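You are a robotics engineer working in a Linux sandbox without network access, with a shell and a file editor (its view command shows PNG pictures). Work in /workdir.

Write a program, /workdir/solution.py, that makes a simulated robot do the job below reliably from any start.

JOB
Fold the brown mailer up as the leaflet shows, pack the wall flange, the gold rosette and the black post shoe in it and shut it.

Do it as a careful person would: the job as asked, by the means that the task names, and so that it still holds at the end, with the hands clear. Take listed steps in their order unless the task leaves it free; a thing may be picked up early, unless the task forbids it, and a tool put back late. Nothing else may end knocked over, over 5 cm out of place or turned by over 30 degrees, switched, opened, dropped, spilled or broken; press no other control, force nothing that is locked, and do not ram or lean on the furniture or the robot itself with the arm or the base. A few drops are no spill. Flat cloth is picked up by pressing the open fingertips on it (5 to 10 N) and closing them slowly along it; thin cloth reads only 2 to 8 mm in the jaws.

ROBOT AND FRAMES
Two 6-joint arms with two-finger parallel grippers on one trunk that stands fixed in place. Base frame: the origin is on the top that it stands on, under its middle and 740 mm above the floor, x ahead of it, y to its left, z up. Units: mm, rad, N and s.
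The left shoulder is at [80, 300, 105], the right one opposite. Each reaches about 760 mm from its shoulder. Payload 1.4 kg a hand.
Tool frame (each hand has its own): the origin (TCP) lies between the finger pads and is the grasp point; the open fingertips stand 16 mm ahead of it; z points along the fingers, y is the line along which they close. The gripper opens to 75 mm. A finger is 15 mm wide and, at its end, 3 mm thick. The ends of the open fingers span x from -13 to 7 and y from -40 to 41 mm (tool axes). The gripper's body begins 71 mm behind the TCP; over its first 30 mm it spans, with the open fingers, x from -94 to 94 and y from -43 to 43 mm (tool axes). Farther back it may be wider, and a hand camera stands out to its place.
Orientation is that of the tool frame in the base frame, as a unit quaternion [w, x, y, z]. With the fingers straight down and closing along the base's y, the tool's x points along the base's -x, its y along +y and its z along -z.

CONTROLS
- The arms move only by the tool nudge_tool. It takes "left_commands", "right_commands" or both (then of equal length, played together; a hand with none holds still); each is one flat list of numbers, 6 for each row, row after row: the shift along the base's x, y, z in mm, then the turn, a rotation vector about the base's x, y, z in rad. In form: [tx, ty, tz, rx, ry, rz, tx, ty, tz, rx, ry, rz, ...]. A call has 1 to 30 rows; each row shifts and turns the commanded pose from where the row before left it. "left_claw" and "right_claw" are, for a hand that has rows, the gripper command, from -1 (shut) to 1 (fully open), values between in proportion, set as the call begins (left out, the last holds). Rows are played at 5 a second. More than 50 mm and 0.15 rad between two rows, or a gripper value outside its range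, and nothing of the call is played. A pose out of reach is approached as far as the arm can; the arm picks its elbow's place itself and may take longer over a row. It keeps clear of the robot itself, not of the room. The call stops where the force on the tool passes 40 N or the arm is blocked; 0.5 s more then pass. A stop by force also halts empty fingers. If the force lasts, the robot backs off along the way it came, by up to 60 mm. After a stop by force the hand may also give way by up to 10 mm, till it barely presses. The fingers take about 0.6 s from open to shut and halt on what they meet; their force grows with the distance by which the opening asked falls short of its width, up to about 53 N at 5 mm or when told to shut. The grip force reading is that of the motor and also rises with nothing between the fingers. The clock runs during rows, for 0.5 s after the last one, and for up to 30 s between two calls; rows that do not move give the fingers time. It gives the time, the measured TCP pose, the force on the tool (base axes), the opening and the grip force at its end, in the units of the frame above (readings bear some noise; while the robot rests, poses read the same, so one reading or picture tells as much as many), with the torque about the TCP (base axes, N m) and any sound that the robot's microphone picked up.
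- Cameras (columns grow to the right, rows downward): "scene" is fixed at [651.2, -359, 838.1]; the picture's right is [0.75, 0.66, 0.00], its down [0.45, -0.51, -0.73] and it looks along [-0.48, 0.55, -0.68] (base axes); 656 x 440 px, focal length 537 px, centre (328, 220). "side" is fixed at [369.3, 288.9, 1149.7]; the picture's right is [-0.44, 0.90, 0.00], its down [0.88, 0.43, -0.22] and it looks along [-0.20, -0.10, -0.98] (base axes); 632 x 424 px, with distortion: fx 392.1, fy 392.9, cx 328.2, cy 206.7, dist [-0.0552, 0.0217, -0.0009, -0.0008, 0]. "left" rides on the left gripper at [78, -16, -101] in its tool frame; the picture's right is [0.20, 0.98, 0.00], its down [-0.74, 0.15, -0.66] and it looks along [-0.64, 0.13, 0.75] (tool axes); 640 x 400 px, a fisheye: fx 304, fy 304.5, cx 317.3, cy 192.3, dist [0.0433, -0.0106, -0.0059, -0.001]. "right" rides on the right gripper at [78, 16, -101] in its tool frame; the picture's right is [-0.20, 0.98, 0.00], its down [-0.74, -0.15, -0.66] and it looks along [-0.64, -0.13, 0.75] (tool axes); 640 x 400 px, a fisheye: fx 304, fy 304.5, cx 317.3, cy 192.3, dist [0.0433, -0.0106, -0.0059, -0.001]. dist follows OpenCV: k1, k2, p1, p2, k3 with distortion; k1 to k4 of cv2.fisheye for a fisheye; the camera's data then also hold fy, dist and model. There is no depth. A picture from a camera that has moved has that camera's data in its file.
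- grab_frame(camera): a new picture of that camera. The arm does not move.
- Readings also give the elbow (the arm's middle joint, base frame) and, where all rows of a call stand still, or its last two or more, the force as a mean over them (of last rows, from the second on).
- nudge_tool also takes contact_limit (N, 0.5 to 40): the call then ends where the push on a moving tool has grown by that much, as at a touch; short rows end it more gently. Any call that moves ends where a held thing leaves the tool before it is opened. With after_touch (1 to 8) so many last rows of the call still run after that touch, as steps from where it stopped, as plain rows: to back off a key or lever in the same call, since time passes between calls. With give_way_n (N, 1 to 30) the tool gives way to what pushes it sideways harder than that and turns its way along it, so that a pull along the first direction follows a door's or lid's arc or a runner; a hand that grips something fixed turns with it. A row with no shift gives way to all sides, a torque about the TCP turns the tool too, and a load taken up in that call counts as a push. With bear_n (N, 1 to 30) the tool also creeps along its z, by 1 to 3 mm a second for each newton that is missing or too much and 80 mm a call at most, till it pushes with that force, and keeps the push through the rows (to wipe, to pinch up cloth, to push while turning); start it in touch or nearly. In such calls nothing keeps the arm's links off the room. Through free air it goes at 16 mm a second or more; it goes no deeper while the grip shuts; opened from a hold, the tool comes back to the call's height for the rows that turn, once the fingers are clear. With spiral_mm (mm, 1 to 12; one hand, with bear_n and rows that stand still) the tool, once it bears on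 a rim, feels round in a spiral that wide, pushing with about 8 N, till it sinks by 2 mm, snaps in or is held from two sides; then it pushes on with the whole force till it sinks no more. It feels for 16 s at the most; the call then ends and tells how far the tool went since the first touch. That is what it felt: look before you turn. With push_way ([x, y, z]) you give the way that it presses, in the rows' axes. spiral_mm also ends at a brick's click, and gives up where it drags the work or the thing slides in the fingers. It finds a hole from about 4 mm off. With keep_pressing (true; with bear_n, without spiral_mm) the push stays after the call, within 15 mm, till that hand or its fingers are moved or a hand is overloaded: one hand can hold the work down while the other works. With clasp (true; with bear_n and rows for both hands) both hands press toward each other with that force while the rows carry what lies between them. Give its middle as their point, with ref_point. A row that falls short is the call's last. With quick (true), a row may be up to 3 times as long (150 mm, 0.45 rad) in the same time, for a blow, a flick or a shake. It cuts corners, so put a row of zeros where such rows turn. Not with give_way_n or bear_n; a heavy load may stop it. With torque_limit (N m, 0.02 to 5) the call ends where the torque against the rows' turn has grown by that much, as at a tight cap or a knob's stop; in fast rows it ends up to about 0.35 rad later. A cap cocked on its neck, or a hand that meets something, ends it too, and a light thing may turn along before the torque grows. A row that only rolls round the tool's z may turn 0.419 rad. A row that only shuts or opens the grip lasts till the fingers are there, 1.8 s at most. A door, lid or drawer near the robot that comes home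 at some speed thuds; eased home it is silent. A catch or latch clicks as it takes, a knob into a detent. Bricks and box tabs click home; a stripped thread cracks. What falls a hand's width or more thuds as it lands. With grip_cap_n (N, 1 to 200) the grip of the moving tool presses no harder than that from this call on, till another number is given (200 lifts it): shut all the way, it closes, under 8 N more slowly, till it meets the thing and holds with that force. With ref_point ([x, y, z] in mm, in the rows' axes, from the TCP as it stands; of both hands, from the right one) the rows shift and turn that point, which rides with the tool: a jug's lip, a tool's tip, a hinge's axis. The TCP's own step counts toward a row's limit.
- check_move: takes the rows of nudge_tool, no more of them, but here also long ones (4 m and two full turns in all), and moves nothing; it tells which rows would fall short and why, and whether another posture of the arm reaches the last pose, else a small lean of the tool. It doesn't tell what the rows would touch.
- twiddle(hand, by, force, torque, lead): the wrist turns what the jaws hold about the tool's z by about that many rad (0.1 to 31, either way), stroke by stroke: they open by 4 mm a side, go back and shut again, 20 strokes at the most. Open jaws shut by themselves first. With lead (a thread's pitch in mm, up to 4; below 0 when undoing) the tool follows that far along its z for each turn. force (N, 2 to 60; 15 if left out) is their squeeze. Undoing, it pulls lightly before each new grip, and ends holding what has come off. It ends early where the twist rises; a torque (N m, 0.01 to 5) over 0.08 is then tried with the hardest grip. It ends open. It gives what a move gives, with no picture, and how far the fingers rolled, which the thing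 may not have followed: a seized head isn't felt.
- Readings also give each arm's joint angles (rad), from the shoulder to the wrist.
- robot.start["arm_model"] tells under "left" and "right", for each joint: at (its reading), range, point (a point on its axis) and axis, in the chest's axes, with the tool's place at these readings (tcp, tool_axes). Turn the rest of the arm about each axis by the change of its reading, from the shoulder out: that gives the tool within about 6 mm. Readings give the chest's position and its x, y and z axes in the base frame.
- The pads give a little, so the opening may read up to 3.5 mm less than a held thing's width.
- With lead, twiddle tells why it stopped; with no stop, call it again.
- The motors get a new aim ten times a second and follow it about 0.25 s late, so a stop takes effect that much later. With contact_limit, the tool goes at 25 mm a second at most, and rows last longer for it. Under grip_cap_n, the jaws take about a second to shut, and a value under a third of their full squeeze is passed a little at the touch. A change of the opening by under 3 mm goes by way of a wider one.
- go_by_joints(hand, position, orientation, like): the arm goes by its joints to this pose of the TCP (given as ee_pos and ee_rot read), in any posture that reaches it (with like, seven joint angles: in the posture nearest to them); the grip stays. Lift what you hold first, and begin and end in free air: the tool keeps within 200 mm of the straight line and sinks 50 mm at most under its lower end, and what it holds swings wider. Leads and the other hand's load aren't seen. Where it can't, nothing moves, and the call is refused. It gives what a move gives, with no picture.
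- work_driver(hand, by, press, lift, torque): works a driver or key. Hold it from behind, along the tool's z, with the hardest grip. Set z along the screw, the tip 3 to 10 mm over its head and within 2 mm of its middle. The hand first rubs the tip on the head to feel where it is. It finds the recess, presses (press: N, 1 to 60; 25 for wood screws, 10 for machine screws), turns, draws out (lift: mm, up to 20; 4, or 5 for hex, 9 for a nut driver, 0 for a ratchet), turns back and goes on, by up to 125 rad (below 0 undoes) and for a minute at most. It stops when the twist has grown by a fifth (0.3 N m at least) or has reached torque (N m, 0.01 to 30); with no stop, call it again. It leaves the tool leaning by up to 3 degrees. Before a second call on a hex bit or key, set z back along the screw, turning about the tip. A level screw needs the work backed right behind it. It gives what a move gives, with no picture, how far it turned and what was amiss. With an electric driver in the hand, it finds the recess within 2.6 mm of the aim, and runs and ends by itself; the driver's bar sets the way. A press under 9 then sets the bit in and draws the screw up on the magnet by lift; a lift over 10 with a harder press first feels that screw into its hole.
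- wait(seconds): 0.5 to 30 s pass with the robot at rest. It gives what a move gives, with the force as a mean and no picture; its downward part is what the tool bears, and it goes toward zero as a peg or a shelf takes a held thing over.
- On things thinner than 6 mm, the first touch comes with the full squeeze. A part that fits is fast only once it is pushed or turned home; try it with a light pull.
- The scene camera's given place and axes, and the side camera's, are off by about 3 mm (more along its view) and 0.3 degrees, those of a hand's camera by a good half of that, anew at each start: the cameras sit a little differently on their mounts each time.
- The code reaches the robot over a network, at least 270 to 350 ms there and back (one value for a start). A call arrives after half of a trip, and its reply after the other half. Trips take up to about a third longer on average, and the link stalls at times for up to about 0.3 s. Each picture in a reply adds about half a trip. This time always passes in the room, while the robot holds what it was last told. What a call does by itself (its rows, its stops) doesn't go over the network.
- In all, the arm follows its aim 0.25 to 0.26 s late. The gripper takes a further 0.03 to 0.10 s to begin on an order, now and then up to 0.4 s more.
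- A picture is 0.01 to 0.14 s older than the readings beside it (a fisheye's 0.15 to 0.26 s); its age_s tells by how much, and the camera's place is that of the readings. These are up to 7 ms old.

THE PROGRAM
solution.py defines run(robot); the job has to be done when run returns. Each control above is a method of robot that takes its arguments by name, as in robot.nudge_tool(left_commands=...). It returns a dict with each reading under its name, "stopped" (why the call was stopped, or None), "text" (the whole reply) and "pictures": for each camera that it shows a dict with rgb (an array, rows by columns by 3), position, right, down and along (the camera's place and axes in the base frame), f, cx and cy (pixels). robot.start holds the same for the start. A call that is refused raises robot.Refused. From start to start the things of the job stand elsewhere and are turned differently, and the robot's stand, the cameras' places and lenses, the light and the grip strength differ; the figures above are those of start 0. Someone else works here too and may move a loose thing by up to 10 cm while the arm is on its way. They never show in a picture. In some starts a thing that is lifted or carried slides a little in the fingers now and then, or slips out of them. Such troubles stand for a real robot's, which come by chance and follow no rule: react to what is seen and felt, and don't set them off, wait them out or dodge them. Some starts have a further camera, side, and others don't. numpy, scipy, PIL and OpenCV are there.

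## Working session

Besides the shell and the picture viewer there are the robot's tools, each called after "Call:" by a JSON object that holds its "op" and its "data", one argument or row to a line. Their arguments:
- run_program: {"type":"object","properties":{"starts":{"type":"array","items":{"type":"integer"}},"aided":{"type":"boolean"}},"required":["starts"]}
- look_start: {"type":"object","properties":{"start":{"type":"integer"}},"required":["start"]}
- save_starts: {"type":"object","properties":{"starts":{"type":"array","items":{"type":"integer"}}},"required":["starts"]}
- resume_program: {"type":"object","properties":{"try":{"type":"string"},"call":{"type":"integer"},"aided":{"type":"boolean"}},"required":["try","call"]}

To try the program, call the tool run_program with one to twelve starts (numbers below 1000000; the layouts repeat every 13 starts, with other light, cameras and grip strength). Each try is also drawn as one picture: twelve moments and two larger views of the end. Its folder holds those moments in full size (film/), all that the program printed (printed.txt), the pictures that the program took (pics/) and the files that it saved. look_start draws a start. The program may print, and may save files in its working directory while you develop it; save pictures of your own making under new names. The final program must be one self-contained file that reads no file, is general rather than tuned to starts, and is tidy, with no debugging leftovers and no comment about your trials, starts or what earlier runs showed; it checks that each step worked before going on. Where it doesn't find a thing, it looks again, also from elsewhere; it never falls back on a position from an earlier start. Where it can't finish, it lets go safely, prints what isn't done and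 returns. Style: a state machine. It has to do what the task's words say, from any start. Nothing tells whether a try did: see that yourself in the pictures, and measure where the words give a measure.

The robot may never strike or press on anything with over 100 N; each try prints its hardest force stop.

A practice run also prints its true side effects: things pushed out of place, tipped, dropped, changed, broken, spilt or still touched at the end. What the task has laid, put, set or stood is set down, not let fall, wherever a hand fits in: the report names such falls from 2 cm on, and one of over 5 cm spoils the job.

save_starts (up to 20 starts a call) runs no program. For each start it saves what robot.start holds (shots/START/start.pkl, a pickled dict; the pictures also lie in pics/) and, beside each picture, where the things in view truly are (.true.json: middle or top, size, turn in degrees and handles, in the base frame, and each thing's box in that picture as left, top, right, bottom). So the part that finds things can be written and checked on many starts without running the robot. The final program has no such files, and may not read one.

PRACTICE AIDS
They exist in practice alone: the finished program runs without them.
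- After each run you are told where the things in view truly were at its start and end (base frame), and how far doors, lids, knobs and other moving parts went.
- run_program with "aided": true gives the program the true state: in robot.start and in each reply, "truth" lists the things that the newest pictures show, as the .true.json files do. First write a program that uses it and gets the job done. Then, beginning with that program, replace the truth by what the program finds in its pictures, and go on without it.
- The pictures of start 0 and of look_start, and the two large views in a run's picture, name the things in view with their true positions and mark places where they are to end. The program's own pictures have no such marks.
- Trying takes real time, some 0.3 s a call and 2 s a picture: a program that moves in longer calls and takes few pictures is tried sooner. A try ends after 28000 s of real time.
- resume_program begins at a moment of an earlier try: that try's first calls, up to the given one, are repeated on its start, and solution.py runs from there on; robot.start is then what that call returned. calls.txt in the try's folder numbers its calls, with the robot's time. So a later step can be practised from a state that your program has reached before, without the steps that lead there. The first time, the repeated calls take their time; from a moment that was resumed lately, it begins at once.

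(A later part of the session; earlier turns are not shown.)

```bash
cd /workdir; sed -n 371,700p src/m6_ops.py
```

```text
            course = [((x, z, high, tilt, 75), (55, 160)) for x, z in ((140, 135), (118, 100))]
        course += [((82, 98, high, tilt, 68), (89, 128)), ((52, 72, 26, tilt, 62), (89, 185)),
                   ((58, 40, 17, tilt, 50), (89, 222)), ((73, 28, 8, tilt, 30), (89, 245)), ((90, 27, 0, tilt, 9), (90, 270))]
        keys = [(side_hand(s, *at), at[4], {**upright, ("outer", s): outer, ("top", s): (slope - outer) / 2, ("inner", s): (slope - outer) / 2})
                for at, (outer, slope) in course]
        keys.append((backed(keys[-1][0], 70), 30, keys[-1][2]))
        ways.append(stroke(hand, keys, side_wall(s), (90 - low - high) / 6, s=s, openings=[key[1] for key in keys]))
    holds = wall_holds(world, -s) if is_locked(world.angles, -s) else back_wall_ways(world, (-s,), (90,), ((36, 50), (33, 55)), 8)
    return Step("roll in a side wall", roll_in, [ways, holds], [{**upright, ("outer", s): a} for a in (15, 45)])


def roll_in(job, way, holder):
    """The long walls must stand within a few degrees of upright: else their ears hold the wall's top up."""
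    body, world, hand, s, openings = job.body, job.world, way.hand, way.how["s"], way.how["openings"]
    if "name" in holder.how:
        lead(job, holder.hand, holder.how["name"], clasp(job, holder), {"back": 88.5}, press=6)
        job.undo.append(partial(ease_back_wall, job, holder))
        job.eyes.tracker.loosen({"back": 4, "lid": 3, holder.how["name"]: 3})
    else:
        hold_down(job, holder)
    poses = approach(job, way, openings[0])
    legs = zip(openings[1:], [blend(a, b, 4) for a, b in zip(poses, poses[1:-1])])
    for opening, alike in itertools.groupby(legs, key=lambda leg: leg[0]):
        body.move(hand, *[pose for _, leg in alike for pose in leg], opening=opening * (opening > 10), step=20, grip_cap_n=60)
    astride, clicks = poses[-2], body.clicks
    for _ in range(4):
        if body.arms[hand].opening > 10.5:
            body.grip({hand: body.arms[hand].opening + 4})
            body.grip({hand: 0})
    pressing = body.aim_for(hand, Push(raised(astride, -9), -27 * EZ, (13, 0, -87)))
    for _ in range(4):
        if body.clicks < clicks + 2:
            body.move(hand, *[raised(astride, -2)] * 3, opening=15)
            body.grip({hand: 0}, 12)
            body.play({hand: [pressing] * 5}, step=10)
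            body.grip({hand: 14})
    body.move(hand, raised(astride, -9), astride, poses[-1], opening=30)
    if body.clicks == clicks:
        world.angles.update({("outer", s): 52.0, ("top", s): 40.0, ("inner", s): 70.0})
        raise Setback("the tabs did not click home")
    world.angles.update(dict.fromkeys(side_wall(s), 90.0), back=86.0)
    job.undo.clear()
    release(job, holder)


def hold_down(job, holder):
    job.body.move(holder.hand, Push(job.world.pose @ take_hold(job, holder), -10 * EZ))


def release(job, holder):
    """Take the load off a holding hand before it lets go."""
    job.body.move(holder.hand, job.body.arms[holder.hand].pose)
    let_go(job, holder.hand, holder.how["opening"])


def flap_steps(world):
    """The steps that may come next in folding up the front wall and the back ears."""
    angles, steps = world.angles, []
    flaps = [name for name in ("front", ("back ear", 1), ("back ear", -1)) if angles[name] < 85]
    for name in flaps[:1] if "front" in flaps and sliding_holds(world) else flaps:
        onward = dict(outcome=world.having({name: 88.0}), station=LID_STATION)
        if angles[name] < 42:
            steps.append(replace(prise_step(world, name), **onward))
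        if angles[name] > 12:
            steps.append(replace(crease_step(world, name, 93 if name == "front" else 91), **onward))
    return steps


def ear_steps(world):
    """The steps that may come next in folding in the front ears and lifting the side flaps' ends off the table."""
    angles, sides = world.angles, [s for s in (1, -1) if not is_locked(world.angles, s)]
    return ([front_ear_step(world, s, 90) for s in sides if angles["front ear", s] < 80]
            + [prise_step(world, ("inner", s)) for s in sides if flap_angle(angles, ("inner", s)) < 12 and angles["front ear", -s] >= 80])


# ------------------------------------------------------------------------------------- packing

def round_part(heading, tilt):
    """The hand round a part that stands on the origin."""
    return hand_at(vec(0, 0, 2.5 + 7.5 * sin(abs(tilt))), EZ, vec(cos(heading), sin(heading), 0), tilt)


def pick_ways(world, name, tilt):
    """Ways to take a part from where it lies; their poses are given in the base frame."""
    ways = []
    for hand, heading in itertools.product(HANDS, range(0, 360, 15)):
        pose = shift(world.parts[name]) @ round_part(heading, tilt)
        centres, radii = hand_spheres(hand, 75)
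        centres = carry(pose, centres)
        gaps = [cylinder_gap(centres, at, PARTS[other].width / 2, at[2] + PARTS[other].height) - radii
                for other, at in world.parts.items() if other != name]
        gap = min(np.min(gaps, initial=AMPLE), card_gap(world.angles, carry(inverse(world.pose), centres), radii))
        ways.append(Stroke(hand, np.array([raised(pose, 55), pose]), min(AMPLE, 8 + gap), dict(part=name)))
    return ways


def pack_step(planner, name):
    """Beside a side wall the hand leans inwards to fit, and the part comes down on its inner edge first."""
    world, part, ways = planner.world, PARTS[name], []
    x, y = part.berth
    leaning = shift((x, y, CARD)) @ turn(EY, -15 * np.sign(x), (-np.sign(x) * part.width / 2, 0, 0))
    for tilt in 29 + 0.62 * y + np.arange(-9, 4, 3):
        picks = pick_ways(world, name, tilt)
        hands = [hand for hand in HANDS if planner.rate([[pick for pick in picks if pick.hand == hand]], np.zeros((1, 3)))[0][0] > 5]
        for hand, skew in itertools.product(hands, (-8, 0, 8)):
            pose = leaning @ round_part(skew - 90, tilt)
            keys = [(raised(pose, height), part.width + 6, world.angles) for height in (85, 40, 0)]
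            ways.append(stroke(hand, keys, ("base",), part=name, tilt=tilt))
    return Step(f"pack the {name}", pack, [ways], [world.angles])


def pack(job, way):
    body, hand, name = job.body, way.hand, way.how["part"]
    pick_up(job, hand, name, way.how["tilt"])
    poses = approach(job, way, None)
    check_load(job, hand, name)
    body.move(hand, poses[1], raised(poses[2], 8), step=25)
    body.move(hand, poses[2], raised(poses[2], -3), step=6)
    check_load(job, hand, name)
    body.arms[hand].loaded = False
    job.world.parts[name] = carry(job.world.pose, vec(*PARTS[name].berth, CARD)[None])[0]
    body.grip({hand: PARTS[name].width + 6})
    body.move(hand, raised(poses[2], 10), poses[1], poses[0], step=25)


def pick_up(job, hand, name, tilt):
    body, world, planned = job.body, job.world, job.world.parts[name]
    picks = [pick for pick in pick_ways(world, name, tilt) if pick.hand == hand]
    poses = body.planner.rate([picks], np.zeros((1, 3)))[1][0][0].poses
    job.latest = (hand, poses[-1])
    body.travel(hand, poses[0], 75)
    job.eyes.confirm_part(hand, name)
    over, around = shift(world.parts[name] - planned) @ poses
    job.undo.append(partial(put_back, job, hand, name, around))
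    body.move(hand, over, raised(around, 20), around, around, step=20)
    body.grip({hand: 0}, 20)
    body.squeeze(hand, 45)
    check_load(job, hand, name)
    body.arms[hand].loaded = True
    body.move(hand, raised(around, 10), over, step=20)
    check_load(job, hand, name)


def has_load(arm, name):
    return abs(arm.opening + 1.5 - PARTS[name].width) < 6


def check_load(job, hand, name):
    if not has_load(job.body.arms[hand], name):
        raise Setback(f"the {name} is not between the pads")


def put_back(job, hand, name, around):
    """Set a part that is still held down where it came from; one that is gone has to be found again."""
    body, arm = job.body, job.body.arms[hand]
    if arm.loaded and has_load(arm, name):
        body.travel(hand, raised(around, 55))
        body.move(hand, raised(around, 10), around, raised(around, -2), step=12)
    elif job.world.holds(job.world.parts[name][None])[0] and not arm.loaded:
        return
    else:
        job.world.parts[name] = arm.pose[:3, 3] * (1, 1, 0)
    arm.loaded = False
    job.unsure.add(name)
    if norm(arm.pose[:3, 3] - around[:3, 3]) < 30:
        body.move(hand, around, around, raised(around, 55), opening=75, step=20)


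# ------------------------------------------------------------------------------------ shutting

def lid_slope(angles):
    return 180 - angles["back"] - angles["lid"]


def sloping(angles, slope):
    return {**angles, "lid": 180 - angles["back"] - slope}


def lid_flap_steps(world, name, last):
    """Take the tuck flap or a wing of the upright lid by its edge and break its crease, best with the mailer held."""
    if name == "tuck":
        holds = [((32, s * 56), s * heading) for s in (1, -1) for heading in (70, 80, 90)]
    else:
        holds = [((38, name[1] * 3), -name[1] * heading) for heading in (25, 40, 55)]
    ways = []
    states = [world.having({name: a}) for a in np.linspace(world.angles[name], last, 5)]
    for hand, (spot, heading), side, lid in itertools.product(HANDS, holds, (1, -1), (0, -8)):
        course = states[:1] + [{**angles, "lid": angles["lid"] + lid} for angles in states[1:]]
        ways.append(clasping(hand, name, hold_on(name, spot, heading, side), course, penalty=-lid / 2,
                             last=last, lid=course[-1]["lid"]))
    step = Step(f"fold the {kind(name)}", fold_lid_flap, [ways], states, -15)
    return [replace(step, roles=[ways, wall_holds(world, 1) + wall_holds(world, -1)], worth=0), step]


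def fold_lid_flap(job, way, holder=None):
    name, last, lid = way.how["name"], way.how["last"], job.world.angles["lid"]
    if holder:
        hold_down(job, holder)
    hold = clasp(job, way)
    lead(job, way.hand, name, hold, {name: last, "lid": way.how["lid"]}, press=3 if holder else 7)
    job.body.wait(5)
    lead(job, way.hand, name, hold, {name: set_after(last), "lid": lid}, press=2)
    let_go(job, way.hand)
    if holder:
        release(job, holder)


def cupping(angles, name, spot, reach, opening, side, tilt, skew=0.0, gap=0.0):
    """The open hand round the outside of a crease: one fingertip on the flap, reach from the crease and at spot
    along it, the other a gap away from the flap's parent, skew farther along."""
    panel, poses, angle = PANELS[name], unfold(angles), angles[name]
    behind = np.sqrt((opening - 2) ** 2 - skew ** 2 - (reach * sin(angle) + gap) ** 2) - reach * cos(angle)
    root = panel.hinge + spot * panel.axis - CARD / 2 * EZ
    flap = carry(poses[name], np.array([root + reach * panel.out]))[0]
    parent = carry(poses[panel.parent], np.array([root + skew * panel.axis - behind * panel.out - gap * EZ]))[0]
    up = cross(flap - parent, poses[name][:3, :3] @ panel.axis)
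    camera = cross(up, flap - parent)
    return hand_at((flap + parent) / 2, up / norm(up), side * camera / norm(camera), tilt) @ shift((-7.5 * np.sign(tilt), 0, 0))


def wings_step(world):
    """Each hand holds a wing in with one fingertip and brings the lid down with the other. Once the wings are
    between the walls, the hands roll up and take the lid so low that it cannot spring back far enough to free them."""
    roles, first = [], lid_slope(world.angles)
    # the lid's slope, and where the front fingertip is: as on a wing at this angle, this far out and along
    course = [(slope, 96, 41, depth) for slope, depth in zip(np.linspace(first, 42, 4), np.linspace(12, 6, 4))]
    course += [(32, 72, 32, 6), (20, 58, 28, 6), (36, 58, 28, 6), (54, 58, 28, 6)]
    states = [sloping(world.having({("wing", s): 90 for s in (1, -1)}), slope) for slope, *_ in course]
    for hand, s in ((RIGHT, 1), (LEFT, -1)):
        name, ways = ("wing", s), []
        for tilt, (skew, opening) in itertools.product((30, 40, 50, 60), ((0, 49), (15, 52), (25, 55))):
            poses = [cupping({**angles, name: wing}, name, -s * depth, reach, opening, -s, tilt, -s * skew)
                     for angles, (_, wing, reach, depth) in zip(states, course)]
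            first, last = (unfold(angles)["lid"][:3, :3] for angles in (states[0], states[-1]))
            keys = [(shift(first @ vec(s * out, 0, -back)) @ poses[0], opening, world.angles) for out, back in ((70, 12), (35, 10))]
            keys += [(shift(first @ vec(0, 0, -3)) @ poses[0], opening, states[0])]
            keys += [(pose, opening, angles) for pose, angles in zip(poses[1:], states[1:])]
            keys += [(shift(last @ vec(s * out, 0, -15)) @ poses[-1], opening, states[-1]) for out in (10, 70)]
            ways.append(stroke(hand, keys, (name, "lid"), name=name, tilt=tilt, skew=skew, opening=opening))
        roles.append(ways)
    return Step("bring the wings in", bring_wings_in, roles, states)


def bring_wings_in(job, *ways):
    body = job.body
    for way in reversed(ways):
        approach(job, way, way.how["opening"])
    poses = {way.hand: job.world.pose @ way.poses for way in ways}
    body.move_both({hand: path[1:2] for hand, path in poses.items()})
    body.move_both({hand: [path[2]] * 4 + list(path[3:8]) for hand, path in poses.items()}, step=8)
    body.wait(5)
    body.move_both({hand: path[8:] for hand, path in poses.items()}, step=15)
    job.world.angles.update(sloping(job.world.angles, 52) | {("wing", s): 88.0 for s in (1, -1)})


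def pinning_ways(world):
    """Ways to pin the mailer to the table with the shut fingertips on a side wall's top."""
    ways = []
    for (hand, s), lean, tilt in itertools.product(((RIGHT, 1), (LEFT, -1)), (30, 40), (0, 15)):
        pose = shift((0, -36, 0)) @ side_hand(s, 94, 75.5 + 7.5 * sin(tilt), lean, tilt, 0)
        keys = [(shift((s * out, 0, up)) @ pose, 0, world.angles) for out, up in ((35, 45), (0, 0))]
        ways.append(stroke(hand, keys, [(part, s) for part in ("outer", "top", "inner", "wing", "front ear")],
                           tilt / 5 + lean / 10, press=(0, 16), s=s, lean=lean, tilt=tilt))
    return ways


def tuck_step(world):
    """The open hand cups the lid's front edge, folds the flap under and lowers its tip behind the front wall.
    Then the hand moves forward, and its rear finger presses the lid home."""
    first, tuck = lid_slope(world.angles), world.angles["tuck"]
    # the lid's slope, the flap's angle, the front fingertip's reach and the rear one's gap
    course = [(first, tuck, 49, 8), (min(first, 58), 80, 49, 10), (min(first, 56), 108, 49, 9), (41, 107, 48, 2),
              (32, 105, 45, 0), (25, 102, 38, 0)]
    states = [{**sloping(world.angles, slope), "tuck": angle} for slope, angle, *_ in course]
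    ways = []
    for (hand, s), spot, lean in itertools.product(((RIGHT, 1), (LEFT, -1)), (0, 15, 30), (35, 42, 50)):
        poses = [cupping(angles, "tuck", s * spot, reach, 74, s, lean, gap=gap) for angles, (*_, reach, gap) in zip(states, course)]
        keys = [(raised(poses[0], height), 74, states[0]) for height in (45, 12)] + list(zip(poses[1:], [74] * 5, states[1:]))
        for slope, y in ((22, 192), (10, 205), (0, 205)):
            angles = {**sloping(world.angles, slope), "tuck": 85}
            rear = carry(unfold(angles)["lid"], vec(s * spot, y, 0)[None])[0]
            keys.append((hand_at(rear - 37 * EY, EZ, s * EX, lean) @ shift((-7.5, 0, 0)), 74, angles))
        ways.append(stroke(hand, keys, ("tuck", "lid"), spot / 10, spot=spot, lean=lean))
    return Step("tuck the flap in", tuck_in, [ways, pinning_ways(world)], states)


def tuck_in(job, way, holder):
    body, hand = job.body, way.hand
    beside, wall = approach(job, holder, 0)
    wall = raised(wall, body.touch_down(holder.hand, wall))
    body.move(holder.hand, Push(wall, -16 * EZ - 2 * holder.how["s"] * job.world.pose[:3, 0]), step=15)
    poses = approach(job, way, 74)
    body.move(hand, poses[1])
    body.insist({hand: poses[2:7]})
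    entered = (poses[6] - body.arms[hand].pose)[:3, 3] @ job.world.pose[:3, 1] < 6
    if entered:
        body.move(hand, *[Push(pose, -force * EZ, (7.5, 37 * SIGN[hand], 0)) for pose, force in zip(poses[7:], (5, 5, 9))], step=8)
        body.wait(8)
    last = poses[-1] if entered else poses[6]
    body.move(hand, raised(last, 15), raised(last, 70), step=15)
    body.move(holder.hand, wall, raised(wall, 8), beside, step=20)
    if not entered:
        raise Setback("the flap did not get behind the front wall")
    job.world.angles.update(sloping(job.world.angles, 0), tuck=83.0)


def shut_step(world):
    """Press the lid down with the shut fingertips."""
    states = [sloping(world.angles, slope) for slope in (lid_slope(world.angles), 0)]
    ways = []
    for (hand, s), heading, tilt in itertools.product(((RIGHT, 1), (LEFT, -1)), range(0, 360, 45), (0, 15, 30)):
        poses = [hand_at(carry(unfold(angles)["lid"], vec(0, 215, 0)[None])[0] + 7.5 * sin(tilt) * EZ, EZ,
                         vec(cos(heading), sin(heading), 0), tilt) for angles in states]
        keys = [(backed(poses[0], 35), 0, states[0])] + list(zip(poses, (0, 0), states))
        ways.append(stroke(hand, keys, ("tuck", "lid"), tilt / 10, press=(0, 5, 12), heading=heading, tilt=tilt))
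    return Step("press the lid shut", shut, [ways], states)


def shut(job, way):
    body, hand = job.body, way.hand
    poses = approach(job, way, 0)
    body.move(hand, poses[1], Push(poses[2], -12 * EZ), step=10)
    body.wait(6)
    body.move(hand, poses[2], poses[1], poses[0], step=15)
    job.world.angles.update(sloping(job.world.angles, 0))
```

```bash
cd /workdir; cat src/m3_sight.py src/m3b_parts.py
```

```text
# --------------------------------------------------------------------------------------- sight

FIXED_SPHERES = np.array([(-0.16 * z, 0, z, 26) for z in range(60, 700, 25)] + [(0, 0, 15, 52)]
                         + [(x, y, z, 45) for y in (300, -300) for x, z in ((60, 25), (60, 70), (70, 110), (20, 0), (85, 0))], float)
VIEW_DOUBT = vec(0.7, 0.7, 0.7, 0.15, 0.15, 0.15)
DEGREE = np.pi / 180


class Camera:
    """A camera, fixed or on an arm, and how it sits on its mount."""

    def __init__(self, name, arm=None):
        self.name, self.arm, self.offsets = name, arm, np.zeros(6)
        self.doubt = vec(1.5, 1.5, 1.5, 0.17, 0.17, 0.17) if arm else vec(3, 3, 6, 0.3, 0.3, 0.3)


class View:
    """A picture, where it was taken from and which parts of the robot may be in the way."""

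    def __init__(self, camera, picture, arms):
        self.camera, self.offsets = camera, np.zeros(6)
        self.focal, self.centre = vec(picture["f"], picture.get("fy", picture["f"])), vec(picture["cx"], picture["cy"])
        self.fisheye, self.dist = picture.get("model") == "fisheye", picture.get("dist", np.zeros(5))
        axes = np.stack([picture[key] for key in ("right", "down", "along")], 1)
        self.mount = frame(Rotation.from_matrix(axes).as_matrix(), picture["position"])
        if camera.arm:
            self.q = camera.arm.q
            self.mount = inverse(forward(camera.arm.hand, self.q).pose) @ self.mount
        logs = np.log(cv2.GaussianBlur(picture["rgb"].astype(np.float32), (0, 0), 0.5) + 8)
        # brightness, the yellowness that tells card from wood in any light, and the warmth that tells the parts from both
        self.shades = logs @ np.float32([[0.4, -1, 1], [0.5, 2, 0], [0.1, -1, -1]])
        self.size = vec(*logs.shape[1::-1])
        spheres = [arm_spheres(arm.hand, arm.links(), arm.opening, arm.loaded) for arm in arms.values()]
        centres = carry(inverse(self.pose), np.vstack([c for c, _ in spheres] + [FIXED_SPHERES[:, :3]]))
        radii = np.concatenate([r for _, r in spheres] + [FIXED_SPHERES[:, 3]]) + 2
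        ahead = (centres[:, 2] > 0) & (norm(centres) > radii + 22)
        self.blockers = centres[ahead], radii[ahead]

    @property
    def pose(self):
        arm = self.camera.arm
        return (arm.links(self.q).pose if arm else np.eye(4)) @ self.mount @ twist(self.camera.offsets + self.offsets)

    def pixels(self, points):
        """Where points given in the camera's axes show in the picture."""
        x, y, z = np.moveaxis(points, -1, 0)
        k = self.dist
        if self.fisheye:
            r = np.hypot(x, y) + 1e-6
            t = np.arctan2(r, z)
            t2 = np.minimum(t * t, 1.7)
            scale = t * (1 + t2 * (k[0] + t2 * (k[1] + t2 * (k[2] + t2 * k[3])))) / r
            u, v = x * scale, y * scale
        else:
            x, y = x / np.maximum(z, 1), y / np.maximum(z, 1)
            r2 = np.minimum(x * x + y * y, 2)
            scale = 1 + r2 * (k[0] + r2 * (k[1] + r2 * k[4]))
            u = x * scale + 2 * k[2] * x * y + k[3] * (r2 + 2 * x * x)
            v = y * scale + k[2] * (r2 + 2 * y * y) + 2 * k[3] * x * y
        return np.stack([u, v], -1) * self.focal + self.centre

    def frames(self, pixels, margin=4):
        return ((pixels > margin) & (pixels < self.size - margin)).all(-1)

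    def shows(self, points):
        """Whether points given in the camera's axes are in the picture and not behind the robot."""
        centres, radii = self.blockers
        length = norm(points)
        nearest = (points / length[:, None]) @ centres.T
        hidden = ((centres ** 2).sum(1) - nearest ** 2 < radii ** 2) & (nearest > 0) & (nearest - radii < length[:, None])
        return self.frames(self.pixels(points)) & ~hidden.any(1)

    @cached_property
    def blocked(self):
        """1 where the picture shows the robot."""
        mask = np.zeros(self.shades.shape[:2], np.float32)
        for centre, radius in zip(*self.blockers):
            cv2.circle(mask, np.int32(self.pixels(centre)), int(self.focal[0] * radius / norm(centre)), 1, -1)
        return mask

    @cached_property
    def grain(self):
        """The way that the brightness changes at each pixel, as the cosine and sine of twice its angle; shorter where it is faint."""
        x, y = (cv2.Sobel(self.shades[..., 0], -1, *order) / 8 for order in ((1, 0), (0, 1)))
        tensor = cv2.GaussianBlur(np.dstack([x * x - y * y, 2 * x * y, x * x + y * y]), (0, 0), 1.0)
        return tensor[..., :2] / (tensor[..., 2:] + 0.025 ** 2)

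    @cached_property
    def card_map(self):
        """1 where the picture has the colour of card, -1 where it has not, 0 where it cannot tell."""
        table = carry(inverse(self.pose), grid(range(-40, 300, 20), range(-500, 501, 20), [0]))
        yellow = cv2.GaussianBlur(self.shades[..., 1], (0, 0), 1.5)
        wood = np.percentile(np.append(sample(yellow, self.pixels(table[self.shows(table)])), yellow[::40, ::40]), 40)
        card = np.clip((yellow - wood) / 0.04 - 1, -1, 1) * (1 - self.blocked)
        card[[0, -1]], card[:, [0, -1]] = 0, 0
        return card

    def cardness(self, points):
        """How well each set of rim points, given in the camera's axes, parts what looks like card from what does not."""
        inside, outside = np.split(sample(self.card_map, self.pixels(points.astype(np.float32))), 2, -1)
        return (inside - outside).mean(-1)


def sample(image, pixels):
    """The values of an image at any array of pixels."""
    flat = pixels.reshape(-1, 2).astype(np.float32)
    rows = np.resize(flat, (len(flat) // 1024 + 1, 1024, 2)) if len(flat) else np.zeros((1, 1, 2), np.float32)
    values = cv2.remap(image, rows, None, cv2.INTER_LINEAR, borderMode=cv2.BORDER_REPLICATE)
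    return values.reshape(-1, *image.shape[2:])[:len(flat)].reshape(pixels.shape[:-1] + image.shape[2:])


class Outline:
    """Points along the edges of all panels of the flat blank, and the planes that bound the panels."""
    SPACING = 7.0

    def __init__(self):
        self.names = list(PANELS)
        rows = []
        for i, (name, panel) in enumerate(PANELS.items()):
            for a, b, normal in zip(panel.outline, np.roll(panel.outline, -1, 0), panel.normals):
                count = max(round(norm(b - a) / self.SPACING), 1)
                for point in along(a, b, (np.arange(count) + 0.5) / count):
                    joined = [k for k, (other, piece) in enumerate(PANELS.items()) if piece.covers(point + 0.5 * normal)
                              and (other == panel.parent or piece.parent == name)]
                    if not self.is_notched(name, point):
                        rows.append((*point, *normal, i, max(joined + [i]) if joined else 0))
        rows = np.array(rows)
        self.points, self.normals = np.pad(rows[:, :2], ((0, 0), (0, 1))), np.pad(rows[:, 2:4], ((0, 0), (0, 1)))
        self.panel, self.crease = rows[:, 4].astype(int), rows[:, 5].astype(int)
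        self.planes = np.zeros((len(PANELS), 2 + max(len(p.outline) for p in PANELS.values()), 4))
        self.planes[:] = (0, 0, 1, CARD)
        for planes, panel in zip(self.planes, PANELS.values()):
            planes[1] = (0, 0, -1, 0)
            planes[2:2 + len(panel.reach)] = np.c_[panel.normals, 0 * panel.reach, panel.reach]
        self.hangs = np.eye(len(PANELS), dtype=bool)        # [i, j]: panel i turns with crease j
        for i, name in enumerate(self.names[1:], 1):
            self.hangs[i] |= self.hangs[self.names.index(PANELS[name].parent)]

    @staticmethod
    def is_notched(name, point):
        """The front wall's thumb notch and the inner walls' tabs leave the plain outline."""
        x, y = np.abs(point)
        return (name == "front" and x < 13 and y > 120) or (kind(name) == "inner" and x > 244 and 17 < y < 43)

    def cast(self, poses, rays):
        """How far along each ray from the origin the card begins (inf for nowhere), and which way it faces there."""
        normals = self.planes[..., :3] @ np.swapaxes(poses[:, :3, :3], 1, 2)
        reach = self.planes[..., 3] + (normals * poses[:, None, :3, 3]).sum(-1)
        depth, facing = np.full(len(rays), np.inf), np.zeros((len(rays), 3))
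        for panel, normal, offset in zip(PANELS.values(), normals, reach):
            count = 2 + len(panel.reach)
            slope = normal[:count] @ rays.T + 1e-9
            crossing = offset[:count, None] / slope
            enter = np.where(slope < 0, crossing, 0).max(0)
            hit = (enter < np.where(slope > 0, crossing, np.inf).min(0)) & (enter < depth)
            depth[hit], facing[hit] = enter[hit], normal[0] * np.sign(slope[0, hit])[:, None]
        return depth, facing


OUTLINE = Outline()


class Edges:
    """Those edges of the mailer that a view should show, as points in the camera's axes."""

    def __init__(self, view, place, angles, unsure=()):
        o = OUTLINE
        self.view, self.box = view, inverse(view.pose) @ on_table(place)
        self.poses = self.box @ np.array(list(unfold(angles).values()))
        bend = np.array([0.0] + [angles[name] for name in HINGES])[o.crease]
        left_out = o.hangs[:, [o.names.index(name) for name in unsure]].any(1)
        picked = np.flatnonzero(((o.crease == 0) | (bend > 20)) & ~left_out[o.panel])
        picked, face = np.tile(picked, 2), np.repeat((0.0, CARD), len(picked))
        pose = self.poses[o.panel[picked]]
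        inset = face / 2 * np.tan(np.radians(np.minimum(bend[picked], 120) / 2))
        local = o.points[picked] + face[:, None] * EZ - inset[:, None] * o.normals[picked]
        points = (pose[:, :3, :3] @ local[..., None])[..., 0] + pose[:, :3, 3]
        out, up = (pose[:, :3, :3] @ o.normals[picked, :, None])[..., 0], pose[:, :3, 2] * np.sign(face - 1)[:, None]
        keep = np.flatnonzero(((points * out).sum(1) < 0) | ((points * up).sum(1) < 0))
        keep = keep[view.shows(points[keep])]
        points, picked, tangents = points[keep], picked[keep], cross(out, up)[keep]
        length = norm(points)
        rays = points / length[:, None]
        across = cross(rays, tangents)
        self.weights = norm(across)
        across /= self.weights[:, None] + 1e-9
        aside = 2.5 / view.focal[0] * across
        depth, facing = (a.reshape(3, len(rays), *a.shape[1:]) for a in
                         o.cast(self.poses, np.vstack([rays, rays - aside, rays + aside])))
        card = np.isfinite(depth[1:]) * 1.0
        step = np.abs(np.subtract(*np.minimum(depth[1:], 1e4)))
        keep = (depth[0] > length - 2) & (self.weights > 0.35) & ((step > 12) | ((facing[1] * facing[2]).sum(1) < 0.9))
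        self.points, self.across, self.weights, self.panel = points[keep], across[keep], self.weights[keep], o.panel[picked[keep]]
        self.side = (card[0] - card[1])[keep]       # 1 where there is card on the near side only, -1 on the far side only
        self.pixels = view.pixels(self.points)
        tangents = view.pixels(self.points + 0.5 * tangents[keep]) - self.pixels
        self.tangents = tangents / norm(tangents)[:, None]
        normals = self.tangents[:, ::-1] * (1, -1)
        self.scale = 2 * ((view.pixels(self.points + 0.5 * self.across) - self.pixels) * normals).sum(1)      # px per mm
        self.normals, self.scale = normals * np.sign(self.scale)[:, None], np.abs(self.scale)

    def evidence(self, reach):
        """Offsets across the edges, up to reach pixels, and for each edge and offset how much speaks for an edge there."""
        offsets = np.arange(-2 * np.ceil(reach) - 8, 2 * np.ceil(reach) + 9) / 2
        spots = (self.pixels[:, None, None] + offsets[:, None, None] * self.normals[:, None, None]
                 + np.arange(-2, 3, 2)[:, None] * self.tangents[:, None, None])
        light, yellow, _ = np.moveaxis(sample(self.view.shades, spots).mean(2), -1, 0)
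        count = len(offsets) - 16

        def at(values, offset):
            return values[:, 8 + offset:8 + offset + count]

        rise = at(light, 2) - at(light, -2) - 0.25 * (at(light, 6) - at(light, -6))
        rise = rise ** 2 / (rise ** 2 + 0.06 ** 2)
        drop = sum(at(yellow, -k) - at(yellow, k) for k in (2, 4, 6)) / 3
        drop = np.tanh(self.side[:, None] * drop / 0.07)
        return at(offsets[None], 0)[0], 1.5 * rise - 0.6 + np.where(self.side[:, None], 1.5 * drop - 0.5, 0)

    def support(self, slack=1.0):
        """For each edge, what speaks for it within slack pixels."""
        offsets, evidence = self.evidence(slack)
        return self.weights * (evidence - 0.5 * (offsets / slack) ** 2).max(1, initial=-9)

    def turning(self, axis, about):
        """By how many pixels each edge moves per degree of a turn."""
        return self.scale * (cross(axis, self.points - about) * self.across).sum(1) * DEGREE

    def shifting(self, direction):
        return self.scale * (self.across @ direction)

    def slopes(self):
        """How the edges move with the mailer's place, with its hinge angles, with the camera and with its arm."""
        view, box, camera, seen = self.view, self.box, self.view.camera, inverse(self.view.pose)
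        slopes = {"place": [self.shifting(axis) for axis in seen[:3, :2].T] + [self.turning(box[:3, 2], box[:3, 3])]}
        for i, (name, pose) in enumerate(zip(HINGES, self.poses[1:]), 1):
            panel = PANELS[name]
            slopes[name] = [OUTLINE.hangs[self.panel, i] * self.turning(pose[:3, :3] @ panel.axis, carry(pose, panel.hinge[None]))]
        slopes[view] = slopes[camera] = [-self.shifting(axis) for axis in np.eye(3)] + [-self.turning(axis, 0) for axis in np.eye(3)]
        if camera.arm:
            links = camera.arm.links(view.q)
            points, axes = carry(seen, np.array(links.points)), np.array(links.axes) @ seen[:3, :3].T
            slopes[camera.arm] = ([-self.turning(axis, point) / DEGREE for axis, point in zip(axes, points)]
                                  + [-self.shifting(axis) for axis in seen[:3, :3].T]
                                  + [-self.turning(axis, points[0]) for axis in seen[:3, :3].T])
        return slopes


def rim_points(angles):
    """Points a little inside the mailer's cut edges, then as many a little outside, in its own axes."""
    o = OUTLINE
    cut = np.flatnonzero(o.crease == 0)[::3]
    poses = np.array(list(unfold(angles).values()))[o.panel[cut]]
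    inside, outside = (carry(poses, (o.points[cut] + away * o.normals[cut] + CARD / 2 * EZ)[:, None]) for away in (-12, 12))
    free = card_gap(angles, outside, 0) > 6
    return np.vstack([inside[free, 0], outside[free, 0]])


def cardness(views, places, points):
    """How well rim points, set at each of these places, part what looks like card in the views from what does not."""
    return np.concatenate([sum(view.cardness(carry(inverse(view.pose) @ on_table(batch), points)) for view in views)
                           for batch in np.array_split(places, len(places) // 2000 + 1)])


def spans_of(sizes, first=0):
    ends = first + np.cumsum(list(sizes.values()), dtype=int)
    return {key: np.arange(end - size, end) for (key, size), end in zip(sizes.items(), ends)}


class Tracker:
    """Estimates the mailer's place and hinge angles along with the offsets of arms and cameras, and how sure it is of them."""

    def __init__(self, world, cameras):
        self.world = world
        self.devices = cameras + [camera.arm for camera in cameras if camera.arm]
        doubts = {"place": (20, 20, 6), **dict.fromkeys(HINGES, (0.3,)), **{device: device.doubt for device in self.devices}}
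        self.spans = spans_of({key: len(doubt) for key, doubt in doubts.items()})
        self.covariance = np.diag(np.concatenate(list(doubts.values())) ** 2)
        self.state = np.zeros(len(self.covariance))

    @property
    def state(self):
        return np.concatenate([self.world.place, [self.world.angles[name] for name in HINGES]] + [d.offsets for d in self.devices])

    @state.setter
    def state(self, values):
        self.world.place = values[self.spans["place"]]
        self.world.angles.update({name: values[self.spans[name][0]] for name in HINGES})
        for device in self.devices:
            device.offsets = values[self.spans[device]]

    def loosen(self, doubts):
        for key, doubt in doubts.items():
            self.covariance[self.spans[key], self.spans[key]] += np.square(doubt)

    def edges(self, views, unsure=()):
        return [Edges(view, self.world.place, self.world.angles, unsure) for view in views]

    def support(self, views, slack=1.0, unsure=(), only=None):
        """How much of the edges, or of those that turn with one crease, the views should show, and what speaks for them."""
        amount = total = 0.0
        for edges in self.edges(views, unsure):
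            counted = 1 if only is None else OUTLINE.hangs[edges.panel, OUTLINE.names.index(only)]
            amount, total = amount + (counted * edges.weights).sum(), total + (counted * edges.support(slack)).sum()
        return amount, total

    def fit(self, views, blurs, unsure=()):
        """Adjust everything till the model's edges lie on those in the views; returns the covariance that is left."""
        size = len(self.covariance)
        spans = {**self.spans, **spans_of(dict.fromkeys(views, 6), size)}
        root = block_diag(np.linalg.cholesky(self.covariance), *[np.diag(VIEW_DOUBT)] * len(views))
        start, change = np.pad(self.state, (0, 6 * len(views))), np.zeros(len(root))
        for view in views:
            view.offsets = np.zeros(6)
        for blur in blurs:
            slopes, weights, evidence = [], [], []
            for edges in self.edges(views, unsure):
                slopes.append(np.zeros((len(edges.points), len(root))))
                for key, columns in edges.slopes().items():
                    slopes[-1][:, spans[key]] = np.transpose(columns)
                offsets, speaks = edges.evidence(3 * blur + 2)
                weights.append(0.25 * edges.weights)
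                evidence.append(speaks)
            slopes, weights, likely = np.vstack(slopes) @ root, np.concatenate(weights), np.exp(1.3 * np.vstack(evidence))
            step = np.zeros(len(root))
            for _ in range(6):
                away = offsets - (slopes @ step)[:, None]
                share = likely * np.exp(-0.5 * (away / blur) ** 2) + 1e-9
                share /= share.sum(1, keepdims=True)
                pull = (share * away).sum(1)
                sharp = np.clip(1 - ((share * away ** 2).sum(1) - pull ** 2) / blur ** 2, 0.1, 1)
                hessian = slopes.T @ (slopes * (weights * sharp / blur ** 2)[:, None]) + np.eye(len(root))
                step += np.linalg.solve(hessian, slopes.T @ (weights * pull / blur ** 2) - change - step)
            change += step
            values = start + root @ change
            self.state = values[:size]
            for view in views:
                view.offsets = values[spans[view]]
        return (root @ np.linalg.solve(hessian, root.T))[:size, :size]

    def search(self, views, places, unsure=(), count=6):
        """Try the mailer at these places; the most card-like are fitted, and the best of those becomes its place."""
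        scores, before, trials = cardness(views, places, rim_points(self.world.angles)), self.state, []
        for _ in range(count):
            self.world.place = best = places[scores.argmax()]
            scores[norm((places - best)[:, :2]) + 2 * np.abs(wrap(places[:, 2] - best[2])) < 30] = -np.inf
            self.fit(views, (12, 7, 4, 2), unsure)
            trials.append((self.support(views, 2, unsure)[1], self.world.place))
            self.state = before
        self.world.place = max(trials, key=lambda trial: trial[0])[1]

    def sweep(self, views, name, low, high, unsure):
        """Set a hinge to the angle in this range that the views speak for most, and near ties to what was expected."""
        expected, scores = self.world.angles[name], {}
        for self.world.angles[name] in np.arange(low, high + 1, 3.0):
            angle = self.world.angles[name]
            scores[angle] = self.support(views, 3, unsure)[1] - abs(angle - expected) / 15
        self.world.angles[name] = max(scores, key=scores.get)

    def bears_out(self, views, least, unsure=(), only=None):
        amount, total = self.support(views, 1.5, unsure, only)
        return total > 0.3 * amount + least

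    def update(self, views, ranges, places=None):
        """Take the views in, with some hinges anywhere in their ranges; tells whether the model fits them.

        If it does not, nothing is changed. If it does, the hinges that the views show well are taken off ranges."""
        before, expected, unsure = self.state, dict(self.world.angles), [name for name in HINGES if name in ranges]
        if places is not None:
            self.search(views, places, unsure)
        offsets = self.state[3 + len(HINGES):]

        def refit():
            self.state = np.r_[self.state[:3 + len(HINGES)], offsets]
            return self.fit(views, (6, 3, 1.5, 1), unsure)

        self.fit(views, (12, 7, 4, 2), unsure)
        while unsure:
            name = unsure.pop(0)
            self.sweep(views, name, *ranges[name], unsure)
        covariance = refit()
        unsure = [name for name in ranges if not self.bears_out(views, 3, only=name)]
        if unsure:
            self.world.angles.update({name: expected[name] for name in unsure})
            covariance = refit()
        if not self.bears_out(views, 10, unsure):
            self.state = before
            return False
        self.covariance = covariance
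        for name in set(ranges) - set(unsure):
            del ranges[name]
        return True

    def align_wrist(self, view):
        """A first guess of a wrist's offsets, from a view of the mailer by its camera."""
        arm, points = view.camera.arm, carry(self.world.pose, rim_points(self.world.angles))
        offsets = np.pad(np.radians(grid(*[np.arange(-12, 12.1, 1.5)] * 3)), ((0, 0), (3, 6)))
        poses = forward(arm.hand, view.q + offsets[:, :6] + sag(arm.hand, view.q)).pose
        arm.offsets = offsets[view.cardness(carry(inverse(poses @ view.mount), points)).argmax()]


RING = np.stack([cos(np.arange(0, 360, 15)), sin(np.arange(0, 360, 15)), np.zeros(24)], 1)


def likeness(view, name, spots, slack):
    """For a part at each spot: how much of it the view would show, how round the picture is there and how well its colour fits."""
    part, seen = PARTS[name], inverse(view.pose)
    eye = view.pose[:3, 3] - spots
    gap = np.maximum(slack, 1.5 * norm(eye) / view.focal[0])[:, None, None]

    def circle(radius, height):
        return view.pixels(carry(seen, spots[:, None] + radius * RING + height * EZ).astype(np.float32))

    def roundness(pixels):
        x, y = np.moveaxis(np.roll(pixels, 1, 1) - np.roll(pixels, -1, 1), -1, 0)
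        grain = sample(view.grain, pixels)
        return ((y * y - x * x) * grain[..., 0] - 2 * x * y * grain[..., 1]) / (x * x + y * y + 1e-6)

    far = (eye @ RING.T < part.width / 2)[..., None]
    inside, outside = (circle(part.width / 2 + side * gap, far * part.rim) for side in (-1, 1))
    light, yellow, warm = np.moveaxis(sample(view.shades, inside) - sample(view.shades, outside), -1, 0)
    gold, black = np.tanh((yellow + warm) / 0.7), np.tanh(-light / 0.8)
    tint = {ROSETTE: 1.2 * gold, SHOE: 1.3 * black - np.maximum(gold, 0),
            FLANGE: 0.6 + 0.4 * np.tanh((np.abs(light) - warm) / 0.25) - np.maximum(gold, 0)}[name]
    rounds = np.mean([roundness(circle(radius, height)) for radius, height in part.circles], 0)
    shown = view.frames(inside) & (sample(view.blocked, inside) == 0)
    return shown.mean(1), (rounds * shown).mean(1), (tint * shown).mean(1)


def find_part(views, name, spots):
    """The best fit of a part near any of these spots, and how good it is (from 0 to 1)."""
    def rate(spots, slack):
        shown, rounds, tint = np.sum([np.concatenate([likeness(view, name, batch, slack) for batch in np.array_split(spots, len(spots) // 3000 + 1)], 1)
                                      for view in views], 0)
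        return np.maximum(rounds, 0) * np.maximum(tint, 0) / np.maximum(shown + 0.1, 0.8) ** 2

    scores, found = rate(spots, 5), []
    for _ in range(3):
        spot = spots[scores.argmax()]
        scores[norm(spots - spot) < 14] = -1
        for step, slack in ((2, 3), (0.7, 2)):
            near = spot + step * grid(range(-3, 4), range(-3, 4), [0])
            fits = rate(near, slack)
            spot = near[fits.argmax()]
        found.append((spot, np.sqrt(fits.max())))
    return max(found, key=lambda fit: fit[1])
```

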